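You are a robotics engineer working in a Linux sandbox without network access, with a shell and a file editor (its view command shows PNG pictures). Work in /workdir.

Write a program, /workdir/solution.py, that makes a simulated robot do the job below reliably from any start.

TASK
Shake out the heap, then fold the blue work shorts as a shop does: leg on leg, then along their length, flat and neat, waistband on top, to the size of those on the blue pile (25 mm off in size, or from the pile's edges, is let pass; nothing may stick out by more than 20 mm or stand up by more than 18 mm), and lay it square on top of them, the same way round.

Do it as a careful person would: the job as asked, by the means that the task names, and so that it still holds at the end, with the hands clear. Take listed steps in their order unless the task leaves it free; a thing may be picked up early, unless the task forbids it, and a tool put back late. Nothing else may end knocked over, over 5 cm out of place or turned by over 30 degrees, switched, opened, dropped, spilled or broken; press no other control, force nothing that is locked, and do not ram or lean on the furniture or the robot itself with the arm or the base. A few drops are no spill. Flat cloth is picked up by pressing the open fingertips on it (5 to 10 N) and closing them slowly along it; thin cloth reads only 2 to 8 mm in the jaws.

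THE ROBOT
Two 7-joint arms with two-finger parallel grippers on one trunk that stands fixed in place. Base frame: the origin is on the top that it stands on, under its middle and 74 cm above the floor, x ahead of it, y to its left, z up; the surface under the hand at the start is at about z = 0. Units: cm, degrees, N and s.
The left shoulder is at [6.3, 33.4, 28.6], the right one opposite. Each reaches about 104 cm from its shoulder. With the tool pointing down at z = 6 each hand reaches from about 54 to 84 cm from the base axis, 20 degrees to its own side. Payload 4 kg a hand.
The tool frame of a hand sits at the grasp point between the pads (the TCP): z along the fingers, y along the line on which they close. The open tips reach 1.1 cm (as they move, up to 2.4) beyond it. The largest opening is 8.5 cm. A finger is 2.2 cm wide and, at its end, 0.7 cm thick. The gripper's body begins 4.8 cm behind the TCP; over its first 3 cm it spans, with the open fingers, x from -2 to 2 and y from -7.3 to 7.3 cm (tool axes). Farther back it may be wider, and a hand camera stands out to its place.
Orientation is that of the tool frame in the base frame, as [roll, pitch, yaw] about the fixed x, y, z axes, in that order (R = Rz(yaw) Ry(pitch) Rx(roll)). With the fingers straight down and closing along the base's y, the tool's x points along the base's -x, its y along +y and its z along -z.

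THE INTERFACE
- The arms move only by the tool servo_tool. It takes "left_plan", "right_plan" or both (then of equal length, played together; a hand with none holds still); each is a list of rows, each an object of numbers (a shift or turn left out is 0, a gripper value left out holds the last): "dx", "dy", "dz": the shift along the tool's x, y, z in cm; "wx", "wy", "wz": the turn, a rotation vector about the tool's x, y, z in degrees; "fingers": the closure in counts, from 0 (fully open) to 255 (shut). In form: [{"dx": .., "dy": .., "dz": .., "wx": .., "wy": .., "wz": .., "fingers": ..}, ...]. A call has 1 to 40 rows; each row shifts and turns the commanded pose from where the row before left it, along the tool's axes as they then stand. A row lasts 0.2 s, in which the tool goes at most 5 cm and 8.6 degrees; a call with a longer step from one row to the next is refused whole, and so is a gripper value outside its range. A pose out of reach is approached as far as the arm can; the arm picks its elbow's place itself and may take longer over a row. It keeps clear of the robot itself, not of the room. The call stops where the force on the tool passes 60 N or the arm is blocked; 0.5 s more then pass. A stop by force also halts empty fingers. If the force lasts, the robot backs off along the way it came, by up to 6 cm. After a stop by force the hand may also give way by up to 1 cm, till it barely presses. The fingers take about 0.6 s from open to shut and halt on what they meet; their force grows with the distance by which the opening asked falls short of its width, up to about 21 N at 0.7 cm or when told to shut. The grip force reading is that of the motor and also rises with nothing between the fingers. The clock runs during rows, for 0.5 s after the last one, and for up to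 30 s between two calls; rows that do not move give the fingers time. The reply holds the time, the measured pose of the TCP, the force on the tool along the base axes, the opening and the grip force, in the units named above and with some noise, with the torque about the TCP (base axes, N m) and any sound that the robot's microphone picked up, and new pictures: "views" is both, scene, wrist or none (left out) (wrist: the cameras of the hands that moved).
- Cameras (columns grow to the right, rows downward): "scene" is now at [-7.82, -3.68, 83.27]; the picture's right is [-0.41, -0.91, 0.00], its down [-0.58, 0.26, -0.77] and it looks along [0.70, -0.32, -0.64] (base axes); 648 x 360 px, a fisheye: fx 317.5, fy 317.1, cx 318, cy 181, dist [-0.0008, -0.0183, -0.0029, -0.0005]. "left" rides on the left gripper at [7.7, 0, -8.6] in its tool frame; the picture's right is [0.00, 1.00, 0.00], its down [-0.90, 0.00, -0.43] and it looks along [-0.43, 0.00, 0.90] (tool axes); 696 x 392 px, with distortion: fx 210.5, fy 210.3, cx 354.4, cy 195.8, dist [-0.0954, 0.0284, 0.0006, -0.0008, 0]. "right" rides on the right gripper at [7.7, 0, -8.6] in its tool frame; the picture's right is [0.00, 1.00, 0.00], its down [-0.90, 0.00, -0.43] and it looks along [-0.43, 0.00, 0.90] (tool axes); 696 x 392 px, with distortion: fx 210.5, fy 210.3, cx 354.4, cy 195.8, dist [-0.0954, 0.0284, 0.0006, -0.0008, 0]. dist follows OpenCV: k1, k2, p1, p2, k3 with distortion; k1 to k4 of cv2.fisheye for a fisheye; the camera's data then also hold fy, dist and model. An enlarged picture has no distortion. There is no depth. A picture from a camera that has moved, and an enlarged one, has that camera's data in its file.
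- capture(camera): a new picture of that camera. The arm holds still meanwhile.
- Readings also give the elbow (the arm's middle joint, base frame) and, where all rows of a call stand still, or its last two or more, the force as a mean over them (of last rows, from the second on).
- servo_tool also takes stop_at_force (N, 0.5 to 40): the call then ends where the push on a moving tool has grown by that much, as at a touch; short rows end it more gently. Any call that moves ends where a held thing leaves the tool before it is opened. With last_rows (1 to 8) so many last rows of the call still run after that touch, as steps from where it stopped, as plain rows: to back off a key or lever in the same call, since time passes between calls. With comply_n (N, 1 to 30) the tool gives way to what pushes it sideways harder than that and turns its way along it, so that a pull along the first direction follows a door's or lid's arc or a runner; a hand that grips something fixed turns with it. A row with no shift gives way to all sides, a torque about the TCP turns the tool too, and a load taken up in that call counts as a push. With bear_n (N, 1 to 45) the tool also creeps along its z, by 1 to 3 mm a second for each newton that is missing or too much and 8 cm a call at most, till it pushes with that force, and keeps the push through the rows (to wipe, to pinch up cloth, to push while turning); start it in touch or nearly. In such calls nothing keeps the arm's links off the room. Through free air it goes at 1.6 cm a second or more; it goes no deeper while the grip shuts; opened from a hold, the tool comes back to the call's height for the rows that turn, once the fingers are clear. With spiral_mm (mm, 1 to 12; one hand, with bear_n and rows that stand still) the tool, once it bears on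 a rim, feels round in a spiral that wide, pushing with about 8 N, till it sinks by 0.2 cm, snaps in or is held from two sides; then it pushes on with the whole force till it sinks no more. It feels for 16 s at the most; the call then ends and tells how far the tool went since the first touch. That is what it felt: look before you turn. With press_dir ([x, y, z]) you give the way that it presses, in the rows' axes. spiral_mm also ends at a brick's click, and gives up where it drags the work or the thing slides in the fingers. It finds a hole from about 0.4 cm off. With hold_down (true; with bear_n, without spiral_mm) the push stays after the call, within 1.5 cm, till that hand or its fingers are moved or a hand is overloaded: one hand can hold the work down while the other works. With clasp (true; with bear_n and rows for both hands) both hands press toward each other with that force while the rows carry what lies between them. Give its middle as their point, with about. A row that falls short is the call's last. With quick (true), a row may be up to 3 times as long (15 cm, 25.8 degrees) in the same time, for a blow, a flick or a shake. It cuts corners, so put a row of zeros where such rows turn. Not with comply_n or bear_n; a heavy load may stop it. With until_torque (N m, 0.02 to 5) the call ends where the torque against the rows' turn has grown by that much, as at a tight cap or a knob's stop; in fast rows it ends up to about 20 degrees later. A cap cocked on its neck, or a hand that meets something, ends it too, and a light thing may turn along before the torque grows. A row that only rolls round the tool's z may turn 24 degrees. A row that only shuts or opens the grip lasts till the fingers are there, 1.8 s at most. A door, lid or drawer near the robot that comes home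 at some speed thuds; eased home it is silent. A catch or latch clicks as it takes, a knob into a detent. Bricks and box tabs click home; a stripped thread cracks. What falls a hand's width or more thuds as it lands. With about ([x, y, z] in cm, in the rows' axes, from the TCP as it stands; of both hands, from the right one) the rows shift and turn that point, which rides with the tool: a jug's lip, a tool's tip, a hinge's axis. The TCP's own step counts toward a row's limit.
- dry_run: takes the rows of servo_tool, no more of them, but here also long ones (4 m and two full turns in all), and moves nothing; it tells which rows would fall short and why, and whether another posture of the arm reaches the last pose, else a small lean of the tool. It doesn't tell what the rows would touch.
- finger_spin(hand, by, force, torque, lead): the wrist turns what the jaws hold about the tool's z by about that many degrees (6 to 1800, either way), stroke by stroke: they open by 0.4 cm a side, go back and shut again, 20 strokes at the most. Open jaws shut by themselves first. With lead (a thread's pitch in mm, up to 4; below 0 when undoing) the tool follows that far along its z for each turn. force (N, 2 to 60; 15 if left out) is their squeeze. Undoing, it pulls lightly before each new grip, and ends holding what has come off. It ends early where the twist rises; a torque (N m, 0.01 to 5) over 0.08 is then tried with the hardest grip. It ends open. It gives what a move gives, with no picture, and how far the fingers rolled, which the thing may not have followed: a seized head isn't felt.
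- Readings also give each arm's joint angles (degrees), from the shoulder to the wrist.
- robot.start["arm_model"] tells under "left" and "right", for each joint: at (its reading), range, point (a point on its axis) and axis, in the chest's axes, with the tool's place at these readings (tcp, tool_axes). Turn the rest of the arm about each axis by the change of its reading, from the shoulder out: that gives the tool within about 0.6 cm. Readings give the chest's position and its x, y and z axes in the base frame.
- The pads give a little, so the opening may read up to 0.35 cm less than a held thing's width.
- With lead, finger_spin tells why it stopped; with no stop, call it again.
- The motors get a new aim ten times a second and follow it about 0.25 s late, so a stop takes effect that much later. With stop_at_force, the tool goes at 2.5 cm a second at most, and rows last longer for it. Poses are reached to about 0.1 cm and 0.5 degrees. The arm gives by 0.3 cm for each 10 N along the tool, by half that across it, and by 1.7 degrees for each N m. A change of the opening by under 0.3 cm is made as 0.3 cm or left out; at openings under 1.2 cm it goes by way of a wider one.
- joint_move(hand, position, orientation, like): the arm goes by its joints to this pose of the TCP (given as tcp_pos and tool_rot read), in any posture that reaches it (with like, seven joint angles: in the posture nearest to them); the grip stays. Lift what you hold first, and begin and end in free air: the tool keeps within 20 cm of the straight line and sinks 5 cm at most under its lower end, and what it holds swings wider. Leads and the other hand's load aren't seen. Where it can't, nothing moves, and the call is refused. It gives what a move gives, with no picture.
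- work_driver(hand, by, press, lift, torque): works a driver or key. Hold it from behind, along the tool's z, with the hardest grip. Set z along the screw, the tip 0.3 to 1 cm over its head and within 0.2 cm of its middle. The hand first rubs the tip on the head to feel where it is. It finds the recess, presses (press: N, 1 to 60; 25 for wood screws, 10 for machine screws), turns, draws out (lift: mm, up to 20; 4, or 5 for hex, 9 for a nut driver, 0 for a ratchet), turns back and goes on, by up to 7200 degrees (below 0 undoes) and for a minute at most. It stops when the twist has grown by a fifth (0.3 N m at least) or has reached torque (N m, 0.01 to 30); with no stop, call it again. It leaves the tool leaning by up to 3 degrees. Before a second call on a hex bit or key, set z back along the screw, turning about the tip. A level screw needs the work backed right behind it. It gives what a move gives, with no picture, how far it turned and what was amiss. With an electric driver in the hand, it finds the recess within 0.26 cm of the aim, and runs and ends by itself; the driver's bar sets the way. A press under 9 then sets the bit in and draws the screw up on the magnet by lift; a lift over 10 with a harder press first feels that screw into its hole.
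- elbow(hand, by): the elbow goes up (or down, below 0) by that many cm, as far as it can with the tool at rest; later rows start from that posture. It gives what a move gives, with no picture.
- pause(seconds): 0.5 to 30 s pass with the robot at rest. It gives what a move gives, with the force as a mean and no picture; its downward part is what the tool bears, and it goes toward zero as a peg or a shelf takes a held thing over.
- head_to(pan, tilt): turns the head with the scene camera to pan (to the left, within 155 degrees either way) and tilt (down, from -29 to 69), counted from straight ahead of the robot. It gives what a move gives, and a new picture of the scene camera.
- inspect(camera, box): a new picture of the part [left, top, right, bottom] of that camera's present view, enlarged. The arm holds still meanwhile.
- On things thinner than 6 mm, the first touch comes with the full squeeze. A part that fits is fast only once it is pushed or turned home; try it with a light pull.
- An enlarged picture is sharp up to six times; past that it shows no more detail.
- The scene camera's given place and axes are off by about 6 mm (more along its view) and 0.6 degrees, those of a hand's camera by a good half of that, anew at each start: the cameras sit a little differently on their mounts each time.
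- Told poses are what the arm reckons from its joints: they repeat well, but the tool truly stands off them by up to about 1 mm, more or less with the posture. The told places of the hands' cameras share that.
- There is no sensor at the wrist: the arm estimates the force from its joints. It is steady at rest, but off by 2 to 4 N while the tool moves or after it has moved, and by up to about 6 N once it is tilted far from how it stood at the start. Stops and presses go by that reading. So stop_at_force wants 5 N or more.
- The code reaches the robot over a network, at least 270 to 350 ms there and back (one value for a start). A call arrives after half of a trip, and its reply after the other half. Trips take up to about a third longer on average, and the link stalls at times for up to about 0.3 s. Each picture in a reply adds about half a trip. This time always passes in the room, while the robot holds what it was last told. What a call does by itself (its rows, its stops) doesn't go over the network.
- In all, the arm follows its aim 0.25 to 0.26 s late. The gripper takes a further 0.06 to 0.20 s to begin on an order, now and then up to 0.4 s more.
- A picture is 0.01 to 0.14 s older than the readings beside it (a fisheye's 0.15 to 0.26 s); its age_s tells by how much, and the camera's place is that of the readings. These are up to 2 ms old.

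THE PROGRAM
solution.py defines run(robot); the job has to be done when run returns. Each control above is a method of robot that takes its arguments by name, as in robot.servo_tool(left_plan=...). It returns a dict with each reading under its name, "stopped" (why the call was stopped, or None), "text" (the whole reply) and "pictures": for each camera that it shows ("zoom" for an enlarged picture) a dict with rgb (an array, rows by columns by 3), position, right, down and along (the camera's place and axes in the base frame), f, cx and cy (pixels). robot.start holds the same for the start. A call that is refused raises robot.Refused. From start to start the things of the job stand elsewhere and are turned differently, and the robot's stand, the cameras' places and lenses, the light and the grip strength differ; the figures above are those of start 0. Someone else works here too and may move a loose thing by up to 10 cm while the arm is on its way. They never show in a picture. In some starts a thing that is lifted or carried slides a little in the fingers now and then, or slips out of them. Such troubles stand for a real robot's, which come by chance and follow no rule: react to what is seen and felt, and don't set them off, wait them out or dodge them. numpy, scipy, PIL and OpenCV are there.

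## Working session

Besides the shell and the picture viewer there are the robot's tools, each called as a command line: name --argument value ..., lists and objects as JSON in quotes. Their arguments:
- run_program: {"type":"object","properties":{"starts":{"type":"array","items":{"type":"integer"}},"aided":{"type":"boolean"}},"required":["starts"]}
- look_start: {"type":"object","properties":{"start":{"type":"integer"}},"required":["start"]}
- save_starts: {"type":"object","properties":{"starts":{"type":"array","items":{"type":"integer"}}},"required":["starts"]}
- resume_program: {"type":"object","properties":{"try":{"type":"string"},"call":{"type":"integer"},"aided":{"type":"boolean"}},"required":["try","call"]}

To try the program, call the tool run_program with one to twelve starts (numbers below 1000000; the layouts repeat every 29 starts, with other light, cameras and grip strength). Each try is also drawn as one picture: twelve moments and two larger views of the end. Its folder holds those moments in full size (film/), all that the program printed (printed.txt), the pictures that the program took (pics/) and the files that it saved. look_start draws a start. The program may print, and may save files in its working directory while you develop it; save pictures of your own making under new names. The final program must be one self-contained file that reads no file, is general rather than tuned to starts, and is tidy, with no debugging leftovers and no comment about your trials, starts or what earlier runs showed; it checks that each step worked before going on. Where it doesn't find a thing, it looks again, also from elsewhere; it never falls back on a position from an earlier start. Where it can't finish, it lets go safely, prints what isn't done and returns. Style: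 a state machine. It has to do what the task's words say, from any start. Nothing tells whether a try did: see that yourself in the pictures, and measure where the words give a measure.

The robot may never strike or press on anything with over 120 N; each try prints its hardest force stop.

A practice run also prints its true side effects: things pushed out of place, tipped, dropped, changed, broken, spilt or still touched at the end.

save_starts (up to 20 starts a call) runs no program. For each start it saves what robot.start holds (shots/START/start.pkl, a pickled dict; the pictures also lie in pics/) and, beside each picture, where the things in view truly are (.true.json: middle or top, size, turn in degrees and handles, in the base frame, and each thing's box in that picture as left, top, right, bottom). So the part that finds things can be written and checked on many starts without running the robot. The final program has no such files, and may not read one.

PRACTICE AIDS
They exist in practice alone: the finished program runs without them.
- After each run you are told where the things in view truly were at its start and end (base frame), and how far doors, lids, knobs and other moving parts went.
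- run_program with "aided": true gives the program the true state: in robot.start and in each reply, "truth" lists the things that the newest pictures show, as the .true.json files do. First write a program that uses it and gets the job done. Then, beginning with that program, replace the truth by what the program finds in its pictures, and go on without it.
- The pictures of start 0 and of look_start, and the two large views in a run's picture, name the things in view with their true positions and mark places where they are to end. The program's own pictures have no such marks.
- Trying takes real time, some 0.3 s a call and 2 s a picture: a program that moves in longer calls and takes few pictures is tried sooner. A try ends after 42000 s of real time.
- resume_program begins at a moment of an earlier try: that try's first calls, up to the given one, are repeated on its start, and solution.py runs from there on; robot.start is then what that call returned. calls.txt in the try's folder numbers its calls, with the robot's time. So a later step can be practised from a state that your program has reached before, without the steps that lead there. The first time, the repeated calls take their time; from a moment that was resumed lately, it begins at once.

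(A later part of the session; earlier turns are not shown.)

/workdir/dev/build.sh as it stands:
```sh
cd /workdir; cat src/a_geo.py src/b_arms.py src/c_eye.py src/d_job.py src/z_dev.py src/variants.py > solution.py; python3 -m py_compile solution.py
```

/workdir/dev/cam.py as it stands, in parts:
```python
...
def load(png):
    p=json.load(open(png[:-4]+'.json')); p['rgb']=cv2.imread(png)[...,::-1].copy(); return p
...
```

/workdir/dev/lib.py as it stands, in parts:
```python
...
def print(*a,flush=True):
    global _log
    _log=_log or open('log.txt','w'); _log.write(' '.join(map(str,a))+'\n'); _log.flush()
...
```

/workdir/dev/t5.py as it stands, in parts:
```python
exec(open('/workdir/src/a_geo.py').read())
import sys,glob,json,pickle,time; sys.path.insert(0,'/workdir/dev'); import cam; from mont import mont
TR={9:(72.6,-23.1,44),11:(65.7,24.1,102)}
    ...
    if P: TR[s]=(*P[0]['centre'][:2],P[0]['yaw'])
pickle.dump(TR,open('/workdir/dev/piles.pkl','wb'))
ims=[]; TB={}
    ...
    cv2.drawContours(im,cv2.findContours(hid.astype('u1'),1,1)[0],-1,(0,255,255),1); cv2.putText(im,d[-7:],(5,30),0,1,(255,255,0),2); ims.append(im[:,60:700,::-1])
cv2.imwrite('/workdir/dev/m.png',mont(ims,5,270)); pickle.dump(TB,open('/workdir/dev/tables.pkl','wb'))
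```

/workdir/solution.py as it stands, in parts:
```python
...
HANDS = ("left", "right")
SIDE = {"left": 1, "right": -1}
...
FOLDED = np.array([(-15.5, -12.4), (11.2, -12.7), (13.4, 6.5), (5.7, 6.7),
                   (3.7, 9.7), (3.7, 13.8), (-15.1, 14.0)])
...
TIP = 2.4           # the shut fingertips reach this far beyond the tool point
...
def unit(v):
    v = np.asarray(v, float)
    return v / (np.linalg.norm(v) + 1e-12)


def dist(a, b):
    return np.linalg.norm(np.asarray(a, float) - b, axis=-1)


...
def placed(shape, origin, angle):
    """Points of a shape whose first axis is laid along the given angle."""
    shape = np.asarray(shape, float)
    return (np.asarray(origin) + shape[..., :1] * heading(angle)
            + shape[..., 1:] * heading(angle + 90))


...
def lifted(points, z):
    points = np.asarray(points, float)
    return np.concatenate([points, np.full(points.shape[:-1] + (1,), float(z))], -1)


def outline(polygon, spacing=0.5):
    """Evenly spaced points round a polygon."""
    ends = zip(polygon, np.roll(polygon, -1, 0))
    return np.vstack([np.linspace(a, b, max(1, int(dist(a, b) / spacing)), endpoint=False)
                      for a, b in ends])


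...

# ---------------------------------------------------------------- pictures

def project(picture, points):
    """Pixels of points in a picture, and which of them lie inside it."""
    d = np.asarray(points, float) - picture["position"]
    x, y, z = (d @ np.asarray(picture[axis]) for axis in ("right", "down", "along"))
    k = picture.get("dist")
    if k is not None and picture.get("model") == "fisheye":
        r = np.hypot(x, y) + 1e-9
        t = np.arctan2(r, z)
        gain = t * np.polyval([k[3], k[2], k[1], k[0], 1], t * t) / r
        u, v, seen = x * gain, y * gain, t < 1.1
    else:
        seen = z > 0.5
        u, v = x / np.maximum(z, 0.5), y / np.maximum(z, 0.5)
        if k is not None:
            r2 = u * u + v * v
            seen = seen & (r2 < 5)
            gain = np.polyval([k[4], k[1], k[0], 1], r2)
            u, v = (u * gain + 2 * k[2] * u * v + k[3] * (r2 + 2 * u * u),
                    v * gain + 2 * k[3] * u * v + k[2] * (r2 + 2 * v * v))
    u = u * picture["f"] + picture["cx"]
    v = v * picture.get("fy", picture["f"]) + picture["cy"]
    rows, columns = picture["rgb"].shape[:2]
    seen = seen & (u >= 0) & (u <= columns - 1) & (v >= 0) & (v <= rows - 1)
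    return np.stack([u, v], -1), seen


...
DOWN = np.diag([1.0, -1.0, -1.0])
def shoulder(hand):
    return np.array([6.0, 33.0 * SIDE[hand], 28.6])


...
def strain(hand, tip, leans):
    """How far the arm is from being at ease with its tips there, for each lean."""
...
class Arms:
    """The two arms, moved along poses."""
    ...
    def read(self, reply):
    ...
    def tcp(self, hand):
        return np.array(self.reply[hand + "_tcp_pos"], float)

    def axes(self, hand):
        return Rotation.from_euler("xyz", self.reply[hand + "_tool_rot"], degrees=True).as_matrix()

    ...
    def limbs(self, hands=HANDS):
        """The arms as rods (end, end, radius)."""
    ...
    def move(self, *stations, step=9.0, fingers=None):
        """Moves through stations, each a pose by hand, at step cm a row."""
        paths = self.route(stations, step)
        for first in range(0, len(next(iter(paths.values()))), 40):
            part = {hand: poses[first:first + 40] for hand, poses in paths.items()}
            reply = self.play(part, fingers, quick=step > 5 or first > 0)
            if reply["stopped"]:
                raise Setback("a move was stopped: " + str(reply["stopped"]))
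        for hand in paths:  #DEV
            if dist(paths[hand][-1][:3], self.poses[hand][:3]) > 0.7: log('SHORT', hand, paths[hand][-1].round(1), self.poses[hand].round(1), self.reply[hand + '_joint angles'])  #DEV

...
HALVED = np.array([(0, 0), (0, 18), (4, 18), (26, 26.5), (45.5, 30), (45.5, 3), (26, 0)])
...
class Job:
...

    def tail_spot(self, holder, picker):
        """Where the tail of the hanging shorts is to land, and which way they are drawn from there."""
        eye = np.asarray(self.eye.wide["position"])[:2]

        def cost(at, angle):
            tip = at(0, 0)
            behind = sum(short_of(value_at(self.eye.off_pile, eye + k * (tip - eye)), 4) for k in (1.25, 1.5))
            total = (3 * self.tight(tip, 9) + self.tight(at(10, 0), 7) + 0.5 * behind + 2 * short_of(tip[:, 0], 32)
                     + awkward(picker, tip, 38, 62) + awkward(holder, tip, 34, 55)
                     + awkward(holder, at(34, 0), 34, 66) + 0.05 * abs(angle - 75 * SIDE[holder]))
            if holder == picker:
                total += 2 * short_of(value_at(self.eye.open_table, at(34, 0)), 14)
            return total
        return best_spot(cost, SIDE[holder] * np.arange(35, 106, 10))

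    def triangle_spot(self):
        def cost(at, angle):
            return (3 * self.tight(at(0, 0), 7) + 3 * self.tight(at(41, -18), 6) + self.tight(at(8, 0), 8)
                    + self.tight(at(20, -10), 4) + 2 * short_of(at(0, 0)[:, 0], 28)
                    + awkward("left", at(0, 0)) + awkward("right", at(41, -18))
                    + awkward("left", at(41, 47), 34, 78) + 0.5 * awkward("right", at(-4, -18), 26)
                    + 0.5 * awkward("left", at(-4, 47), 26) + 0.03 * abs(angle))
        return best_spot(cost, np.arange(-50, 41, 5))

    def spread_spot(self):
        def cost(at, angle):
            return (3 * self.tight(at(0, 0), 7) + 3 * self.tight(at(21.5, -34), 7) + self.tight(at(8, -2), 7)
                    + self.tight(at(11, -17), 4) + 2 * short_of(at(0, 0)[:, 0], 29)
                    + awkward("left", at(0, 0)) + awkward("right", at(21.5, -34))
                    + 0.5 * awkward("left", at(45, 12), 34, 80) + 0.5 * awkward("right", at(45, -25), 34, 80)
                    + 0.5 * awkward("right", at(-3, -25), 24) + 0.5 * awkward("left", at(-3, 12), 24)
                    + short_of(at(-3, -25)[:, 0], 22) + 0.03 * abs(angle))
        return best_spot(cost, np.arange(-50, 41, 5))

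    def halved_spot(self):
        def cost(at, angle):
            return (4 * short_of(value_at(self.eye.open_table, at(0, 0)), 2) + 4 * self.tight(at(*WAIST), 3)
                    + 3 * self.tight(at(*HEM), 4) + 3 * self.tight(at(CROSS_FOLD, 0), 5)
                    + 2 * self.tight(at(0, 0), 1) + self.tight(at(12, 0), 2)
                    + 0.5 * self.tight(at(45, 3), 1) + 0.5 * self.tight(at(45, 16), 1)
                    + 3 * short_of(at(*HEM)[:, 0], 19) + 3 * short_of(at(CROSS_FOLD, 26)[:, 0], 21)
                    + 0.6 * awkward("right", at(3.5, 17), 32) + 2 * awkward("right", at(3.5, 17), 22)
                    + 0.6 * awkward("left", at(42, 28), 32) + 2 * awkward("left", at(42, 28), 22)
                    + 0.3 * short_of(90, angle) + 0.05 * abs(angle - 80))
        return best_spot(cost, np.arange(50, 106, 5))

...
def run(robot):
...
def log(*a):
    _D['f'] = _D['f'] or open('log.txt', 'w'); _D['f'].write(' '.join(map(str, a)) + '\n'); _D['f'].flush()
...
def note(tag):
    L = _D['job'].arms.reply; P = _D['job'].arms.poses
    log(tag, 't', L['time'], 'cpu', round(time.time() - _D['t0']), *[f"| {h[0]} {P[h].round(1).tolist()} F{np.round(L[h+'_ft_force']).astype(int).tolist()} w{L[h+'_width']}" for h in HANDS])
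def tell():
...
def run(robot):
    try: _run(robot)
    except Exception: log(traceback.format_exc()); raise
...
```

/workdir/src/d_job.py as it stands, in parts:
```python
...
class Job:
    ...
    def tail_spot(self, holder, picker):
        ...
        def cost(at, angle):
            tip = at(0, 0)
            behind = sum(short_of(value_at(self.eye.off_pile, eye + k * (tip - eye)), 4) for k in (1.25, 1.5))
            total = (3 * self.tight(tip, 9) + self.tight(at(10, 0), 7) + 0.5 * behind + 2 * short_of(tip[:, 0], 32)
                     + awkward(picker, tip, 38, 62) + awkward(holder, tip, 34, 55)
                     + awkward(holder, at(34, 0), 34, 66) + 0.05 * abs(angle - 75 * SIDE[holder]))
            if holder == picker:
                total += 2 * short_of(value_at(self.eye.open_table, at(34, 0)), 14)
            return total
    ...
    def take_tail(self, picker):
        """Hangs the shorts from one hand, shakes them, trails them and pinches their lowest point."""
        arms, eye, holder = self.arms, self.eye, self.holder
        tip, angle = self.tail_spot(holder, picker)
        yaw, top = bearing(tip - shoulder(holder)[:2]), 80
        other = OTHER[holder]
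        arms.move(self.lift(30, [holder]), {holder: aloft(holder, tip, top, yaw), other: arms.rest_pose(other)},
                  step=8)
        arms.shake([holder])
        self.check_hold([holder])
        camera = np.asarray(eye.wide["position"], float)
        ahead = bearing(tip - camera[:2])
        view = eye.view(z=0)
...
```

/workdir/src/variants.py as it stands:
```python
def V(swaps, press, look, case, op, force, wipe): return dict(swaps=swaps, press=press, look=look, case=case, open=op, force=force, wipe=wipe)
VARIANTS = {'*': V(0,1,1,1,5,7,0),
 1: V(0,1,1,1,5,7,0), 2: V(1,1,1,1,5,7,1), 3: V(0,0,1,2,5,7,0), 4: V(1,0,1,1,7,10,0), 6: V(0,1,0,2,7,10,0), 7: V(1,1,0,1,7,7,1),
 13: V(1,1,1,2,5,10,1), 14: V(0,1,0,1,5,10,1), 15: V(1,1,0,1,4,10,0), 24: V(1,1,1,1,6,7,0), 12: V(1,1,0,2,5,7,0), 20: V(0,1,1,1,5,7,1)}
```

```bash
cd /workdir; ls src; cat > dev/mock.py <<'E'
"""Kinematic stand-in: checks row limits, reach and code paths with drawn pictures."""
import sys,os,pickle,glob,inspect as I; sys.path.insert(0,'/workdir/dev'); import cam
st=int(sys.argv[1]); d=f'/tmp/mock_start{st}'; os.makedirs(d,exist_ok=True); os.chdir(d)
for f in glob.glob('*.jpg'): os.remove(f)
exec(open('/workdir/solution.py').read())
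TB=pickle.load(open('/workdir/dev/tables.pkl','rb'))[st%29]; PL=pickle.load(open('/workdir/dev/piles.pkl','rb'))[st%29]
wide=cam.load(sorted(glob.glob(f'/workdir/runs/0[01]*_start{st%29}/pics/005_scene.png'))[-1])
S={'poly':None}; _bs=best_spot
def best_spot(cost,angles):
    o,a=_bs(cost,angles); who=I.stack()[1].function
    shape={'tail_spot':[(0,0),(8,5),(40,8),(40,-8),(8,-5)],'triangle_spot':[(0,0),(41,-18),(41,47),(20,25)],
           'spread_spot':[(0,0),(21.5,-34),(45,-28),(45,14),(25,10)],'halved_spot':HALVED}.get(who)
    if shape is not None: S['poly']=placed(shape,o,a)
    return o,a
class Refused(Exception): pass
class Robot:
    Refused=Refused
    def __init__(s):
        s.p={h:np.array([40.,30*SIDE[h],30]) for h in HANDS}; s.R={h:DOWN.copy() for h in HANDS}; s.w=dict.fromkeys(HANDS,8.5); s.t=0; s.start=s.rep(); s.taut=iter([65]+[38]*20)
    def rep(s,**k):
        r={'time':round(s.t,1),'stopped':None,'pictures':{},**k}
        for h in HANDS:
            r[h+'_tcp_pos']=s.p[h].tolist(); r[h+'_tool_rot']=Rotation.from_matrix(s.R[h]).as_euler('xyz',degrees=True).tolist(); r[h+'_width']=s.w[h]; r[h+'_ft_force']=[0,0,0]; r[h+'_joint angles']=[]
            w=s.p[h]-31*s.R[h][:,2]-shoulder(h); D=np.linalg.norm(w); e=np.arctan2(w[2],np.hypot(*w[:2]))+np.arccos(np.clip((42.1**2+D*D-31.4**2)/(2*42.1*D),-1,1))
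            r[h+'_elbow']=shoulder(h)+42.1*np.r_[np.cos(e)*unit(w[:2]),np.sin(e)]
        return r
    def servo_tool(s,left_plan=None,right_plan=None,quick=False,stop_at_force=None,**k):
        P={h:p for h,p in (('left',left_plan),('right',right_plan)) if p}; n={len(p) for p in P.values()}; assert len(n)==1 and 1<=min(n)<=40,n
        lim=next(s.taut) if stop_at_force else 999; worst=0; gap=99
        for i in range(min(n)):
            for h,p in P.items():
                r=p[i]; dd=np.array([r.get(x,0) for x in ('dx','dy','dz')]); w=np.array([r.get(x,0) for x in ('wx','wy','wz')]); m=3 if quick else 1
                assert np.linalg.norm(dd)<=5*m and np.linalg.norm(w)<=8.6*m,(i,h,dd,w)
                s.p[h]=s.p[h]+s.R[h]@dd; s.R[h]=s.R[h]@Rotation.from_rotvec(w,degrees=True).as_matrix()
                if 'fingers' in r: assert 0<=r['fingers']<=255; s.w[h]=max(0.8,8.5*(1-r['fingers']/255))
                a=s.R[h][:,2]; worst=max(worst,float(strain(h,s.p[h]+TIP*a,np.degrees(np.arccos(np.clip(-a[2],-1,1)))*unit(a[:2]))))
            s.t+=0.2
            A=Arms.__new__(Arms); A.reply=s.rep(); pts={h:[(x,r) for a,b,r in A.limbs([h]) for x in np.linspace(a,b,6)] for h in HANDS}
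            gap=min(gap,min(dist(x,y)-r-q for x,r in pts['left'] for y,q in pts['right']))
            if dist(s.p['left'],s.p['right'])>lim: break
        if worst>1 or gap<4: log('  MOCK strain %.1f gap %.1f'%(worst,gap),[f.function for f in I.stack()[2:5]],s.p['left'].round(),s.p['right'].round())
        s.t+=0.9; return s.rep()
    def joint_move(s,hand,position,orientation,like=None):
        s.p[hand]=np.array(position); s.R[hand]=Rotation.from_euler('xyz',orientation,degrees=True).as_matrix(); s.t+=6; return s.rep()
    def draw(s,p):
        im=np.full(p['rgb'].shape,(110,100,90),'u1')
        def poly(P,z,c):
            uv,ok=project(p,lifted(outline(np.asarray(P,float),1),z)); cv2.fillPoly(im,[np.round(np.clip(uv,-2000,2000)*8).astype('i4')],c,shift=3)
        poly(TB,0,(200,150,90)); poly(placed(FOLDED,PL[:2],PL[2]),3.2,(80,85,100))
        poly(S['poly'] if S['poly'] is not None else placed([(-38,-9),(-25,-9),(-22,10),(-40,8)],PL[:2],PL[2]),0.5,(80,85,100)); return dict(p,rgb=im)
    def head_to(s,pan,tilt): return s.rep(pictures={'scene':s.draw(wide)})
    def capture(s,camera):
        if camera=='scene': return s.rep(pictures={camera:s.draw(wide)})
        R=s.R[camera]; p=dict(rgb=np.zeros((392,696,3),'u1'),position=s.p[camera]+R@[7.7,0,-8.6],right=R@[0,1,0],down=R@[-.9,0,-.43],along=R@[-.43,0,.9],f=210,cx=348,cy=196)
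        return s.rep(pictures={camera:s.draw(p)})
    def inspect(s,camera,box):
        assert box[2]>box[0] and box[3]>box[1]
        r=cam.ray(wide,[[(box[0]+box[2])/2,(box[1]+box[3])/2],[box[0],box[1]]]); a=r[0]; rt=unit(np.cross(wide['down'],a))
        p=dict(rgb=np.zeros((648,648,3),'u1'),position=np.array(wide['position']),along=a,right=rt,down=np.cross(a,rt),f=324*317/(max(box[2]-box[0],box[3]-box[1])/2),cx=324,cy=324)
        return {'pictures':{'zoom':s.draw(p)}}
run(Robot()); print(st,open('log.txt').read() if len(sys.argv)>2 else ''.join(l for l in open('log.txt') if l.startswith(('spot','  MOCK','SETB','Trace'))))
E
python3 dev/mock.py 1 v 2>&1 | cut -c1-200
```

```text
a_geo.py
b_arms.py
c_eye.py
d_job.py
variants.py
z_dev.py
1 VAR {'swaps': 0, 'press': 1, 'look': 1, 'case': 1, 'open': 5, 'force': 7, 'wipe': 0}
== look_round
calib 0 [0. 0. 0. 0. 0. 0.]
pile (np.float64(0.9828322017458778), array([ 17.37442994, -65.89918746]), np.float64(150.65642805978234))
== take_heap
show heap t 18.3 cpu 3 | l [34.0, 50.0, 33.0, -0.0, 0.0, 0.0] F[0, 0, 0] w8.5 | r [34.0, -50.0, 33.0, -0.0, -0.0, -0.0] F[0, 0, 0] w8.5
pinch t 23.7 cpu 3 | l [34.0, 50.0, 33.0, -0.0, 0.0, 0.0] F[0, 0, 0] w8.5 | r [54.0, -44.8, 1.0, -13.8, -0.0, -0.0] F[0, 0, 0] w0.8
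== take_hem
spot [ 38. -20.] -75 0.0
  MOCK strain 13.7 gap 49.5 ['move', 'take_tail', 'take_hem'] [34. 50. 35.] [ 36. -21.  82.]
  MOCK strain 6.4 gap 49.3 ['shake', 'take_tail', 'take_hem'] [34. 50. 35.] [ 36. -21.  82.]
hang L 57.4 t 31.1 cpu 4 | l [34.0, 50.0, 33.0, -0.0, -0.0, -0.0] F[0, 0, 0] w8.5 | r [38.0, -20.0, 80.0, 22.1, 47.2, 19.2] F[0, 0, 0] w0.8
  MOCK strain 13.9 gap 48.9 ['move', 'take_tail', 'take_hem'] [34. 50. 35.] [ 47. -53.  33.]
show tail t 37.0 cpu 4 | l [34.0, 50.0, 33.0, -0.0, -0.0, -0.0] F[0, 0, 0] w8.5 | r [46.8, -52.8, 30.4, 22.1, 0.0, 0.0] F[0, 0, 0] w0.8
SETBACK the tail hangs off the table
setback t 37.0 cpu 4 | l [34.0, 50.0, 33.0, -0.0, -0.0, -0.0] F[0, 0, 0] w8.5 | r [46.8, -52.8, 30.4, 22.1, 0.0, 0.0] F[0, 0, 0] w0.8
== take_heap
show heap t 40.0 cpu 5 | l [34.0, 50.0, 33.0, -0.0, 0.0, -0.0] F[0, 0, 0] w8.5 | r [34.0, -50.0, 33.0, 0.0, -0.0, -0.0] F[0, 0, 0] w8.5
pinch t 45.6 cpu 5 | l [55.0, 68.2, 1.0, 35.7, 0.0, -0.0] F[0, 0, 0] w0.8 | r [34.0, -50.0, 33.0, 0.0, -0.0, -0.0] F[0, 0, 0] w8.5
== take_hem
spot [ 32. -15.] 75 0.0
hang L 50.0 t 52.2 cpu 5 | l [32.0, -15.0, 80.0, -61.6, 30.5, -56.3] F[0, 0, 0] w0.8 | r [34.0, -50.0, 33.0, 0.0, 0.0, 0.0] F[0, 0, 0] w8.5
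show tail t 59.3 cpu 6 | l [34.0, 50.0, 33.0, -0.0, 0.0, -0.0] F[0, 0, 0] w8.5 | r [34.0, -50.0, 33.0, 0.0, 0.0, 0.0] F[0, 0, 0] w8.5
  MOCK strain 11.7 gap -2.8 ['move', 'pinch', 'take_tail'] [ 48. -40.   3.] [ 34. -50.  35.]
  MOCK strain 11.2 gap 1.2 ['gather', 'pinch', 'take_tail'] [ 48. -40.   3.] [ 34. -50.  35.]
pinch t 66.9 cpu 6 | l [49.8, -39.8, 1.2, 14.8, 36.7, 9.7] F[0, 0, 0] w0.8 | r [34.0, -50.0, 33.0, 0.0, 0.0, 0.0] F[0, 0, 0] w8.5
== take_waist
spot [ 37. -11.] 75 0.0
  MOCK strain 5.5 gap 4.1 ['move', 'take_tail', 'take_waist'] [36. -9. 81.] [ 34. -50.  35.]
hang L 46.1 t 72.5 cpu 6 | l [37.0, -11.0, 80.0, -54.8, 36.9, -52.3] F[0, 0, 0] w0.8 | r [34.0, -50.0, 33.0, 0.0, 0.0, -0.0] F[0, 0, 0] w8.5
SETBACK the shorts aren't in sight
setback t 76.2 cpu 7 | l [45.8, 21.8, 19.1, -54.8, 0.0, 0.0] F[0, 0, 0] w0.8 | r [34.0, -50.0, 33.0, 0.0, 0.0, -0.0] F[0, 0, 0] w8.5
```

```bash
cd /workdir; sed -i 's/(110,100,90)/(120,100,80)/' dev/mock.py; sed -i 's/awkward(holder, tip, 34, 55)/awkward(holder, tip, 46, 62)/; s/\[:2\]), 80$/[:2]), 79/' src/d_job.py; sh dev/build.sh; for s in 1 13 4 15 24 12 20 0 9 19; do python3 dev/mock.py $s 2>&1 | cut -c1-150 & [ $(jobs -r | wc -l) -ge 2 ] && wait -n; done; wait
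```

```text
1 spot [ 47. -12.] -75 0.0
spot [ 41. -18.] 75 0.0
spot [29. -6.] -10 4.1
  MOCK strain 1.4 gap 51.2 ['move', 'withdraw', 'take_seam'] [34. 50. 35.] [ 34. -50.  35.]
spot [ 29. -10.] 25 0.8
spot [ 55. -36.] 90 6.4
  MOCK strain 0.0 gap 3.0 ['move', 'pinch', 'fold_across'] [30. -9.  3.] [53. -9.  3.]
  MOCK strain 0.0 gap -1.4 ['move', 'fold_across', 'run'] [30. -9. 35.] [53. -9. 35.]
  MOCK strain 0.0 gap 0.4 ['move', 'fold_across', 'run'] [59. 32.  8.] [65. 10.  8.]
  MOCK strain 1.7 gap 6.8 ['move', 'withdraw', 'fold_across'] [34. 50. 35.] [ 34. -50.  35.]

13 spot [ 47. -12.] -75 0.0
spot [ 41. -18.] 75 0.0
spot [32. -4.] -15 2.7
  MOCK strain 1.1 gap 50.6 ['move', 'withdraw', 'take_seam'] [34. 50. 35.] [ 34. -50.  35.]
spot [29. -4.] 10 0.3
  MOCK strain 2.3 gap 25.4 ['move', 'spread', 'run'] [72. 16. 14.] [ 78. -21.  14.]
spot [29. -4.] 10 0.3
  MOCK strain 2.3 gap 25.4 ['move', 'spread', 'run'] [72. 16. 14.] [ 78. -21.  14.]
spot [68. -8.] 90 5.6
  MOCK strain 1.2 gap -6.7 ['move', 'pinch', 'fold_across'] [67. 19.  3.] [64. 18.  4.]
  MOCK strain 0.0 gap -6.7 ['gather', 'pinch', 'fold_across'] [67. 19.  3.] [64. 18.  4.]
  MOCK strain 0.0 gap -5.9 ['move', 'fold_across', 'run'] [68. 19. 35.] [62. 19. 35.]
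  MOCK strain 0.0 gap -10.4 ['move', 'fold_across', 'run'] [57.  3.  8.] [57.  9.  8.]
  MOCK strain 0.0 gap -10.4 ['fold_across', 'run', 'run'] [57.  3.  8.] [57.  9.  8.]
  MOCK strain 0.8 gap -10.4 ['move', 'fold_across', 'run'] [63.  3.  8.] [63.  8.  8.]
  MOCK strain 2.6 gap -10.0 ['move', 'withdraw', 'fold_across'] [34. 50. 35.] [ 34. -50.  35.]

15 spot [ 47. -12.] -75 0.0
spot [ 41. -18.] 75 0.0
spot [31.  2.] -5 0.2
  MOCK strain 1.4 gap 49.9 ['move', 'withdraw', 'take_seam'] [34. 50. 35.] [ 34. -50.  35.]
spot [32.  0.] 0 0.0
  MOCK strain 2.6 gap 26.8 ['move', 'spread', 'run'] [78. 12. 14.] [ 78. -25.  14.]
spot [32.  0.] 0 0.0
  MOCK strain 2.6 gap 26.8 ['move', 'spread', 'run'] [78. 12. 14.] [ 78. -25.  14.]
spot [ 55. -39.] 85 1.0
  MOCK strain 0.0 gap 3.0 ['move', 'pinch', 'fold_across'] [ 32. -10.   3.] [ 55. -12.   3.]
  MOCK strain 0.0 gap -0.9 ['move', 'fold_across', 'run'] [ 32. -10.  35.] [ 55. -12.  35.]
  MOCK strain 0.0 gap -1.4 ['move', 'fold_across', 'run'] [75. 29.  8.] [69.  6.  8.]
  MOCK strain 1.7 gap 7.7 ['move', 'withdraw', 'fold_across'] [34. 50. 35.] [ 34. -50.  35.]

4 spot [ 47. -12.] -75 0.0
spot [ 41. -18.] 75 0.0
spot [35. -7.] -10 1.7
  MOCK strain 1.4 gap 50.7 ['move', 'withdraw', 'take_seam'] [34. 50. 35.] [ 34. -50.  35.]
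spot [29. -9.] 20 0.6
spot [29. -9.] 20 0.6
spot [ 67. -17.] 65 1.4
  MOCK strain 1.2 gap -6.3 ['move', 'pinch', 'fold_across'] [72. 11.  3.] [76.  8.  4.]
  MOCK strain 0.0 gap -6.3 ['gather', 'pinch', 'fold_across'] [72. 11.  3.] [76.  8.  4.]
  MOCK strain 0.0 gap -5.9 ['move', 'fold_across', 'run'] [71. 11. 35.] [76.  8. 35.]
  MOCK strain 0.0 gap -9.5 ['move', 'fold_across', 'run'] [65. 10.  8.] [65.  4.  8.]
  MOCK strain 0.0 gap -9.3 ['fold_across', 'run', 'run'] [65. 10.  8.] [65.  4.  8.]
  MOCK strain 1.6 gap -9.3 ['move', 'withdraw', 'fold_across'] [34. 50. 35.] [ 34. -50.  35.]

24 spot [ 47. -12.] -75 0.0
spot [ 41. -18.] 75 0.0
spot [34. -5.] -10 1.5
  MOCK strain 1.6 gap 50.7 ['move', 'withdraw', 'take_seam'] [34. 50. 35.] [ 34. -50.  35.]
spot [29. -2.] 10 0.3
  MOCK strain 2.2 gap 25.6 ['move', 'spread', 'run'] [72. 18. 14.] [ 78. -19.  14.]
spot [29. -2.] 10 0.3
  MOCK strain 2.2 gap 25.6 ['move', 'spread', 'run'] [72. 18. 14.] [ 78. -19.  14.]
spot [ 55. -36.] 90 3.5
  MOCK strain 0.0 gap 3.0 ['move', 'pinch', 'fold_across'] [30. -9.  3.] [53. -9.  3.]
  MOCK strain 0.0 gap -1.4 ['move', 'fold_across', 'run'] [30. -9. 35.] [53. -9. 35.]
  MOCK strain 0.0 gap 0.4 ['move', 'fold_across', 'run'] [61. 35.  8.] [68. 13.  8.]
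  MOCK strain 1.1 gap 7.4 ['move', 'withdraw', 'fold_across'] [34. 50. 35.] [ 34. -50.  35.]

12 spot [41. 18.] -75 0.0
spot [46. 12.] 75 1.7
spot [27.  4.] -30 5.9
  MOCK strain 1.3 gap 36.5 ['stretch', 'hang_taut', 'take_seam'] [56. 39. 56.] [ 23. -19.  56.]
  MOCK strain 1.1 gap 42.1 ['move', 'hang_taut', 'take_seam'] [56. 39. 56.] [ 23. -18.  56.]
  MOCK strain 1.1 gap 42.0 ['shake', 'hang_taut', 'take_seam'] [56. 39. 56.] [ 23. -18.  56.]
  MOCK strain 1.4 gap 46.9 ['move', 'withdraw', 'take_seam'] [34. 50. 35.] [ 34. -50.  35.]
spot [30.  7.] -10 0.8
  MOCK strain 3.4 gap 26.4 ['move', 'spread', 'run'] [77. 11. 14.] [ 71. -26.  14.]
spot [30.  7.] -10 0.8
  MOCK strain 3.4 gap 26.4 ['move', 'spread', 'run'] [77. 11. 14.] [ 71. -26.  14.]
spot [ 31. -14.] 55 4.8
  MOCK strain 0.0 gap -1.9 ['move', 'fold_across', 'run'] [ 74. -11.   7.] [ 63. -22.   8.]
  MOCK strain 1.2 gap 4.7 ['move', 'withdraw', 'fold_across'] [34. 50. 35.] [ 34. -50.  35.]

20 spot [34.  4.] -75 0.0
spot [41.  3.] 75 0.5
spot [28.  7.] -45 12.0
  MOCK strain 4.5 gap 31.0 ['stretch', 'hang_taut', 'take_seam'] [65. 33. 56.] [ 18. -14.  56.]
SETBACK a corner isn't where it should be
spot [34.  4.] -75 0.0
spot [41.  3.] 75 0.5
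spot [28.  7.] -45 12.0
  MOCK strain 1.3 gap 36.2 ['move', 'withdraw', 'take_seam'] [34. 50. 35.] [ 34. -50.  35.]
SETBACK a corner isn't where it should be

0 spot [36.  2.] -75 0.0
spot [40.  2.] 75 0.0
spot [ 31. -23.] -5 2.8
  MOCK strain 1.5 gap 50.6 ['move', 'withdraw', 'take_seam'] [34. 50. 35.] [ 34. -50.  35.]
  MOCK strain 0.0 gap 1.3 ['move', 'pinch', 'pinch_seam'] [ 36. -24.   3.] [ 67. -41.   3.]
  MOCK strain 0.0 gap 3.9 ['gather', 'pinch', 'pinch_seam'] [ 36. -24.   3.] [ 67. -41.   3.]
spot [ 33. -11.] 0 0.0
  MOCK strain 0.0 gap 0.7 ['move', 'hang_taut', 'spread'] [42. -2. 65.] [ 42. -33.  65.]
  MOCK strain 2.8 gap 27.5 ['move', 'spread', 'run'] [78.  1. 14.] [ 79. -36.  14.]
spot [ 37. -21.] 55 2.0
  MOCK strain 1.4 gap 26.9 ['unpinch', 'lay_seam_down', 'lay_halved'] [39. 31.  3.] [24. -9.  3.]
  MOCK strain 0.0 gap 0.1 ['move', 'fold_across', 'run'] [ 82. -12.   7.] [ 71. -32.   8.]

9 spot [41. -3.] -75 0.0
spot [34. -7.] 75 0.0
spot [ 29. -25.] -10 4.3
  MOCK strain 1.4 gap 49.9 ['move', 'withdraw', 'take_seam'] [34. 50. 35.] [ 34. -50.  35.]
  MOCK strain 0.0 gap 1.8 ['move', 'pinch', 'pinch_seam'] [ 33. -26.   3.] [ 63. -46.   3.]
  MOCK strain 0.0 gap 3.7 ['gather', 'pinch', 'pinch_seam'] [ 33. -26.   3.] [ 63. -46.   3.]
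spot [ 32. -15.] 0 0.0
  MOCK strain 0.0 gap 0.2 ['move', 'hang_taut', 'spread'] [41. -5. 65.] [ 41. -36.  65.]
  MOCK strain 2.9 gap 27.8 ['move', 'spread', 'run'] [77. -3. 14.] [ 78. -40.  14.]
spot [ 51. -28.] 75 0.6
  MOCK strain 0.0 gap -3.7 ['move', 'fold_across', 'run'] [ 86. -24.   6.] [ 71. -41.   8.]

19 spot [ 32. -11.] 75 0.0
spot [35. -8.] 75 0.0
spot [24. 31.] -50 28.4
  MOCK strain 5.9 gap 12.3 ['stretch', 'hang_taut', 'take_seam'] [63. 54. 56.] [13. 11. 56.]
spot [40. 35.] -30 0.9
spot [60.  7.] 60 1.0
  MOCK strain 1.3 gap 23.3 ['stretch', 'hang_taut', 'lay_halved'] [85. 48. 40.] [75. 11. 40.]
  MOCK strain 19.0 gap -8.6 ['move', 'pinch', 'fold_across'] [52. 43.  3.] [71. 32.  3.]
  MOCK strain 18.5 gap -8.6 ['gather', 'pinch', 'fold_across'] [52. 43.  3.] [71. 32.  3.]
  MOCK strain 15.2 gap -6.4 ['move', 'fold_across', 'run'] [52. 43. 35.] [71. 30. 34.]
  MOCK strain 0.0 gap 2.7 ['move', 'fold_across', 'run'] [30. 75.  8.] [45. 57.  6.]
```

```bash
cd /workdir; ls; ls src dev runs | head -150; wc -l src/*.py
```

```text
__pycache__
dev
pics
runs
shots
solution.py
src
start0
dev:
__pycache__
build.sh
c.py
cam.py
e1.py
e2.py
e3.py
e4.py
e5.py
grid.py
k.py
lib.py
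lib0.py
list.py
m.png
mock.py
mont.py
piles.pkl
scenes0.png
scenes1.png
scenes2.png
see.py
t2.py
t3.py
t4.py
t5.py
t6.py
tables.pkl
td.png
td.py

runs:
002_start1
004_start1
005_start1
006_start1
007_start1
007_start13
007_start2
008_start1
008_start13
008_start14
008_start17
008_start2
008_start3
008_start4
008_start6
009_start1
009_start13
009_start14
009_start17
009_start2
009_start3
009_start4
009_start6
010_start0
010_start12
010_start19
010_start20
010_start22
010_start25
010_start9
011_start14
012_start0
012_start11
012_start12
012_start13
012_start15
012_start19
012_start20
012_start24
012_start25
012_start28
012_start4
012_start9

src:
a_geo.py
b_arms.py
c_eye.py
d_job.py
variants.py
z_dev.py
  306 src/a_geo.py
  235 src/b_arms.py
  120 src/c_eye.py
  371 src/d_job.py
    4 src/variants.py
   57 src/z_dev.py
 1093 total
```

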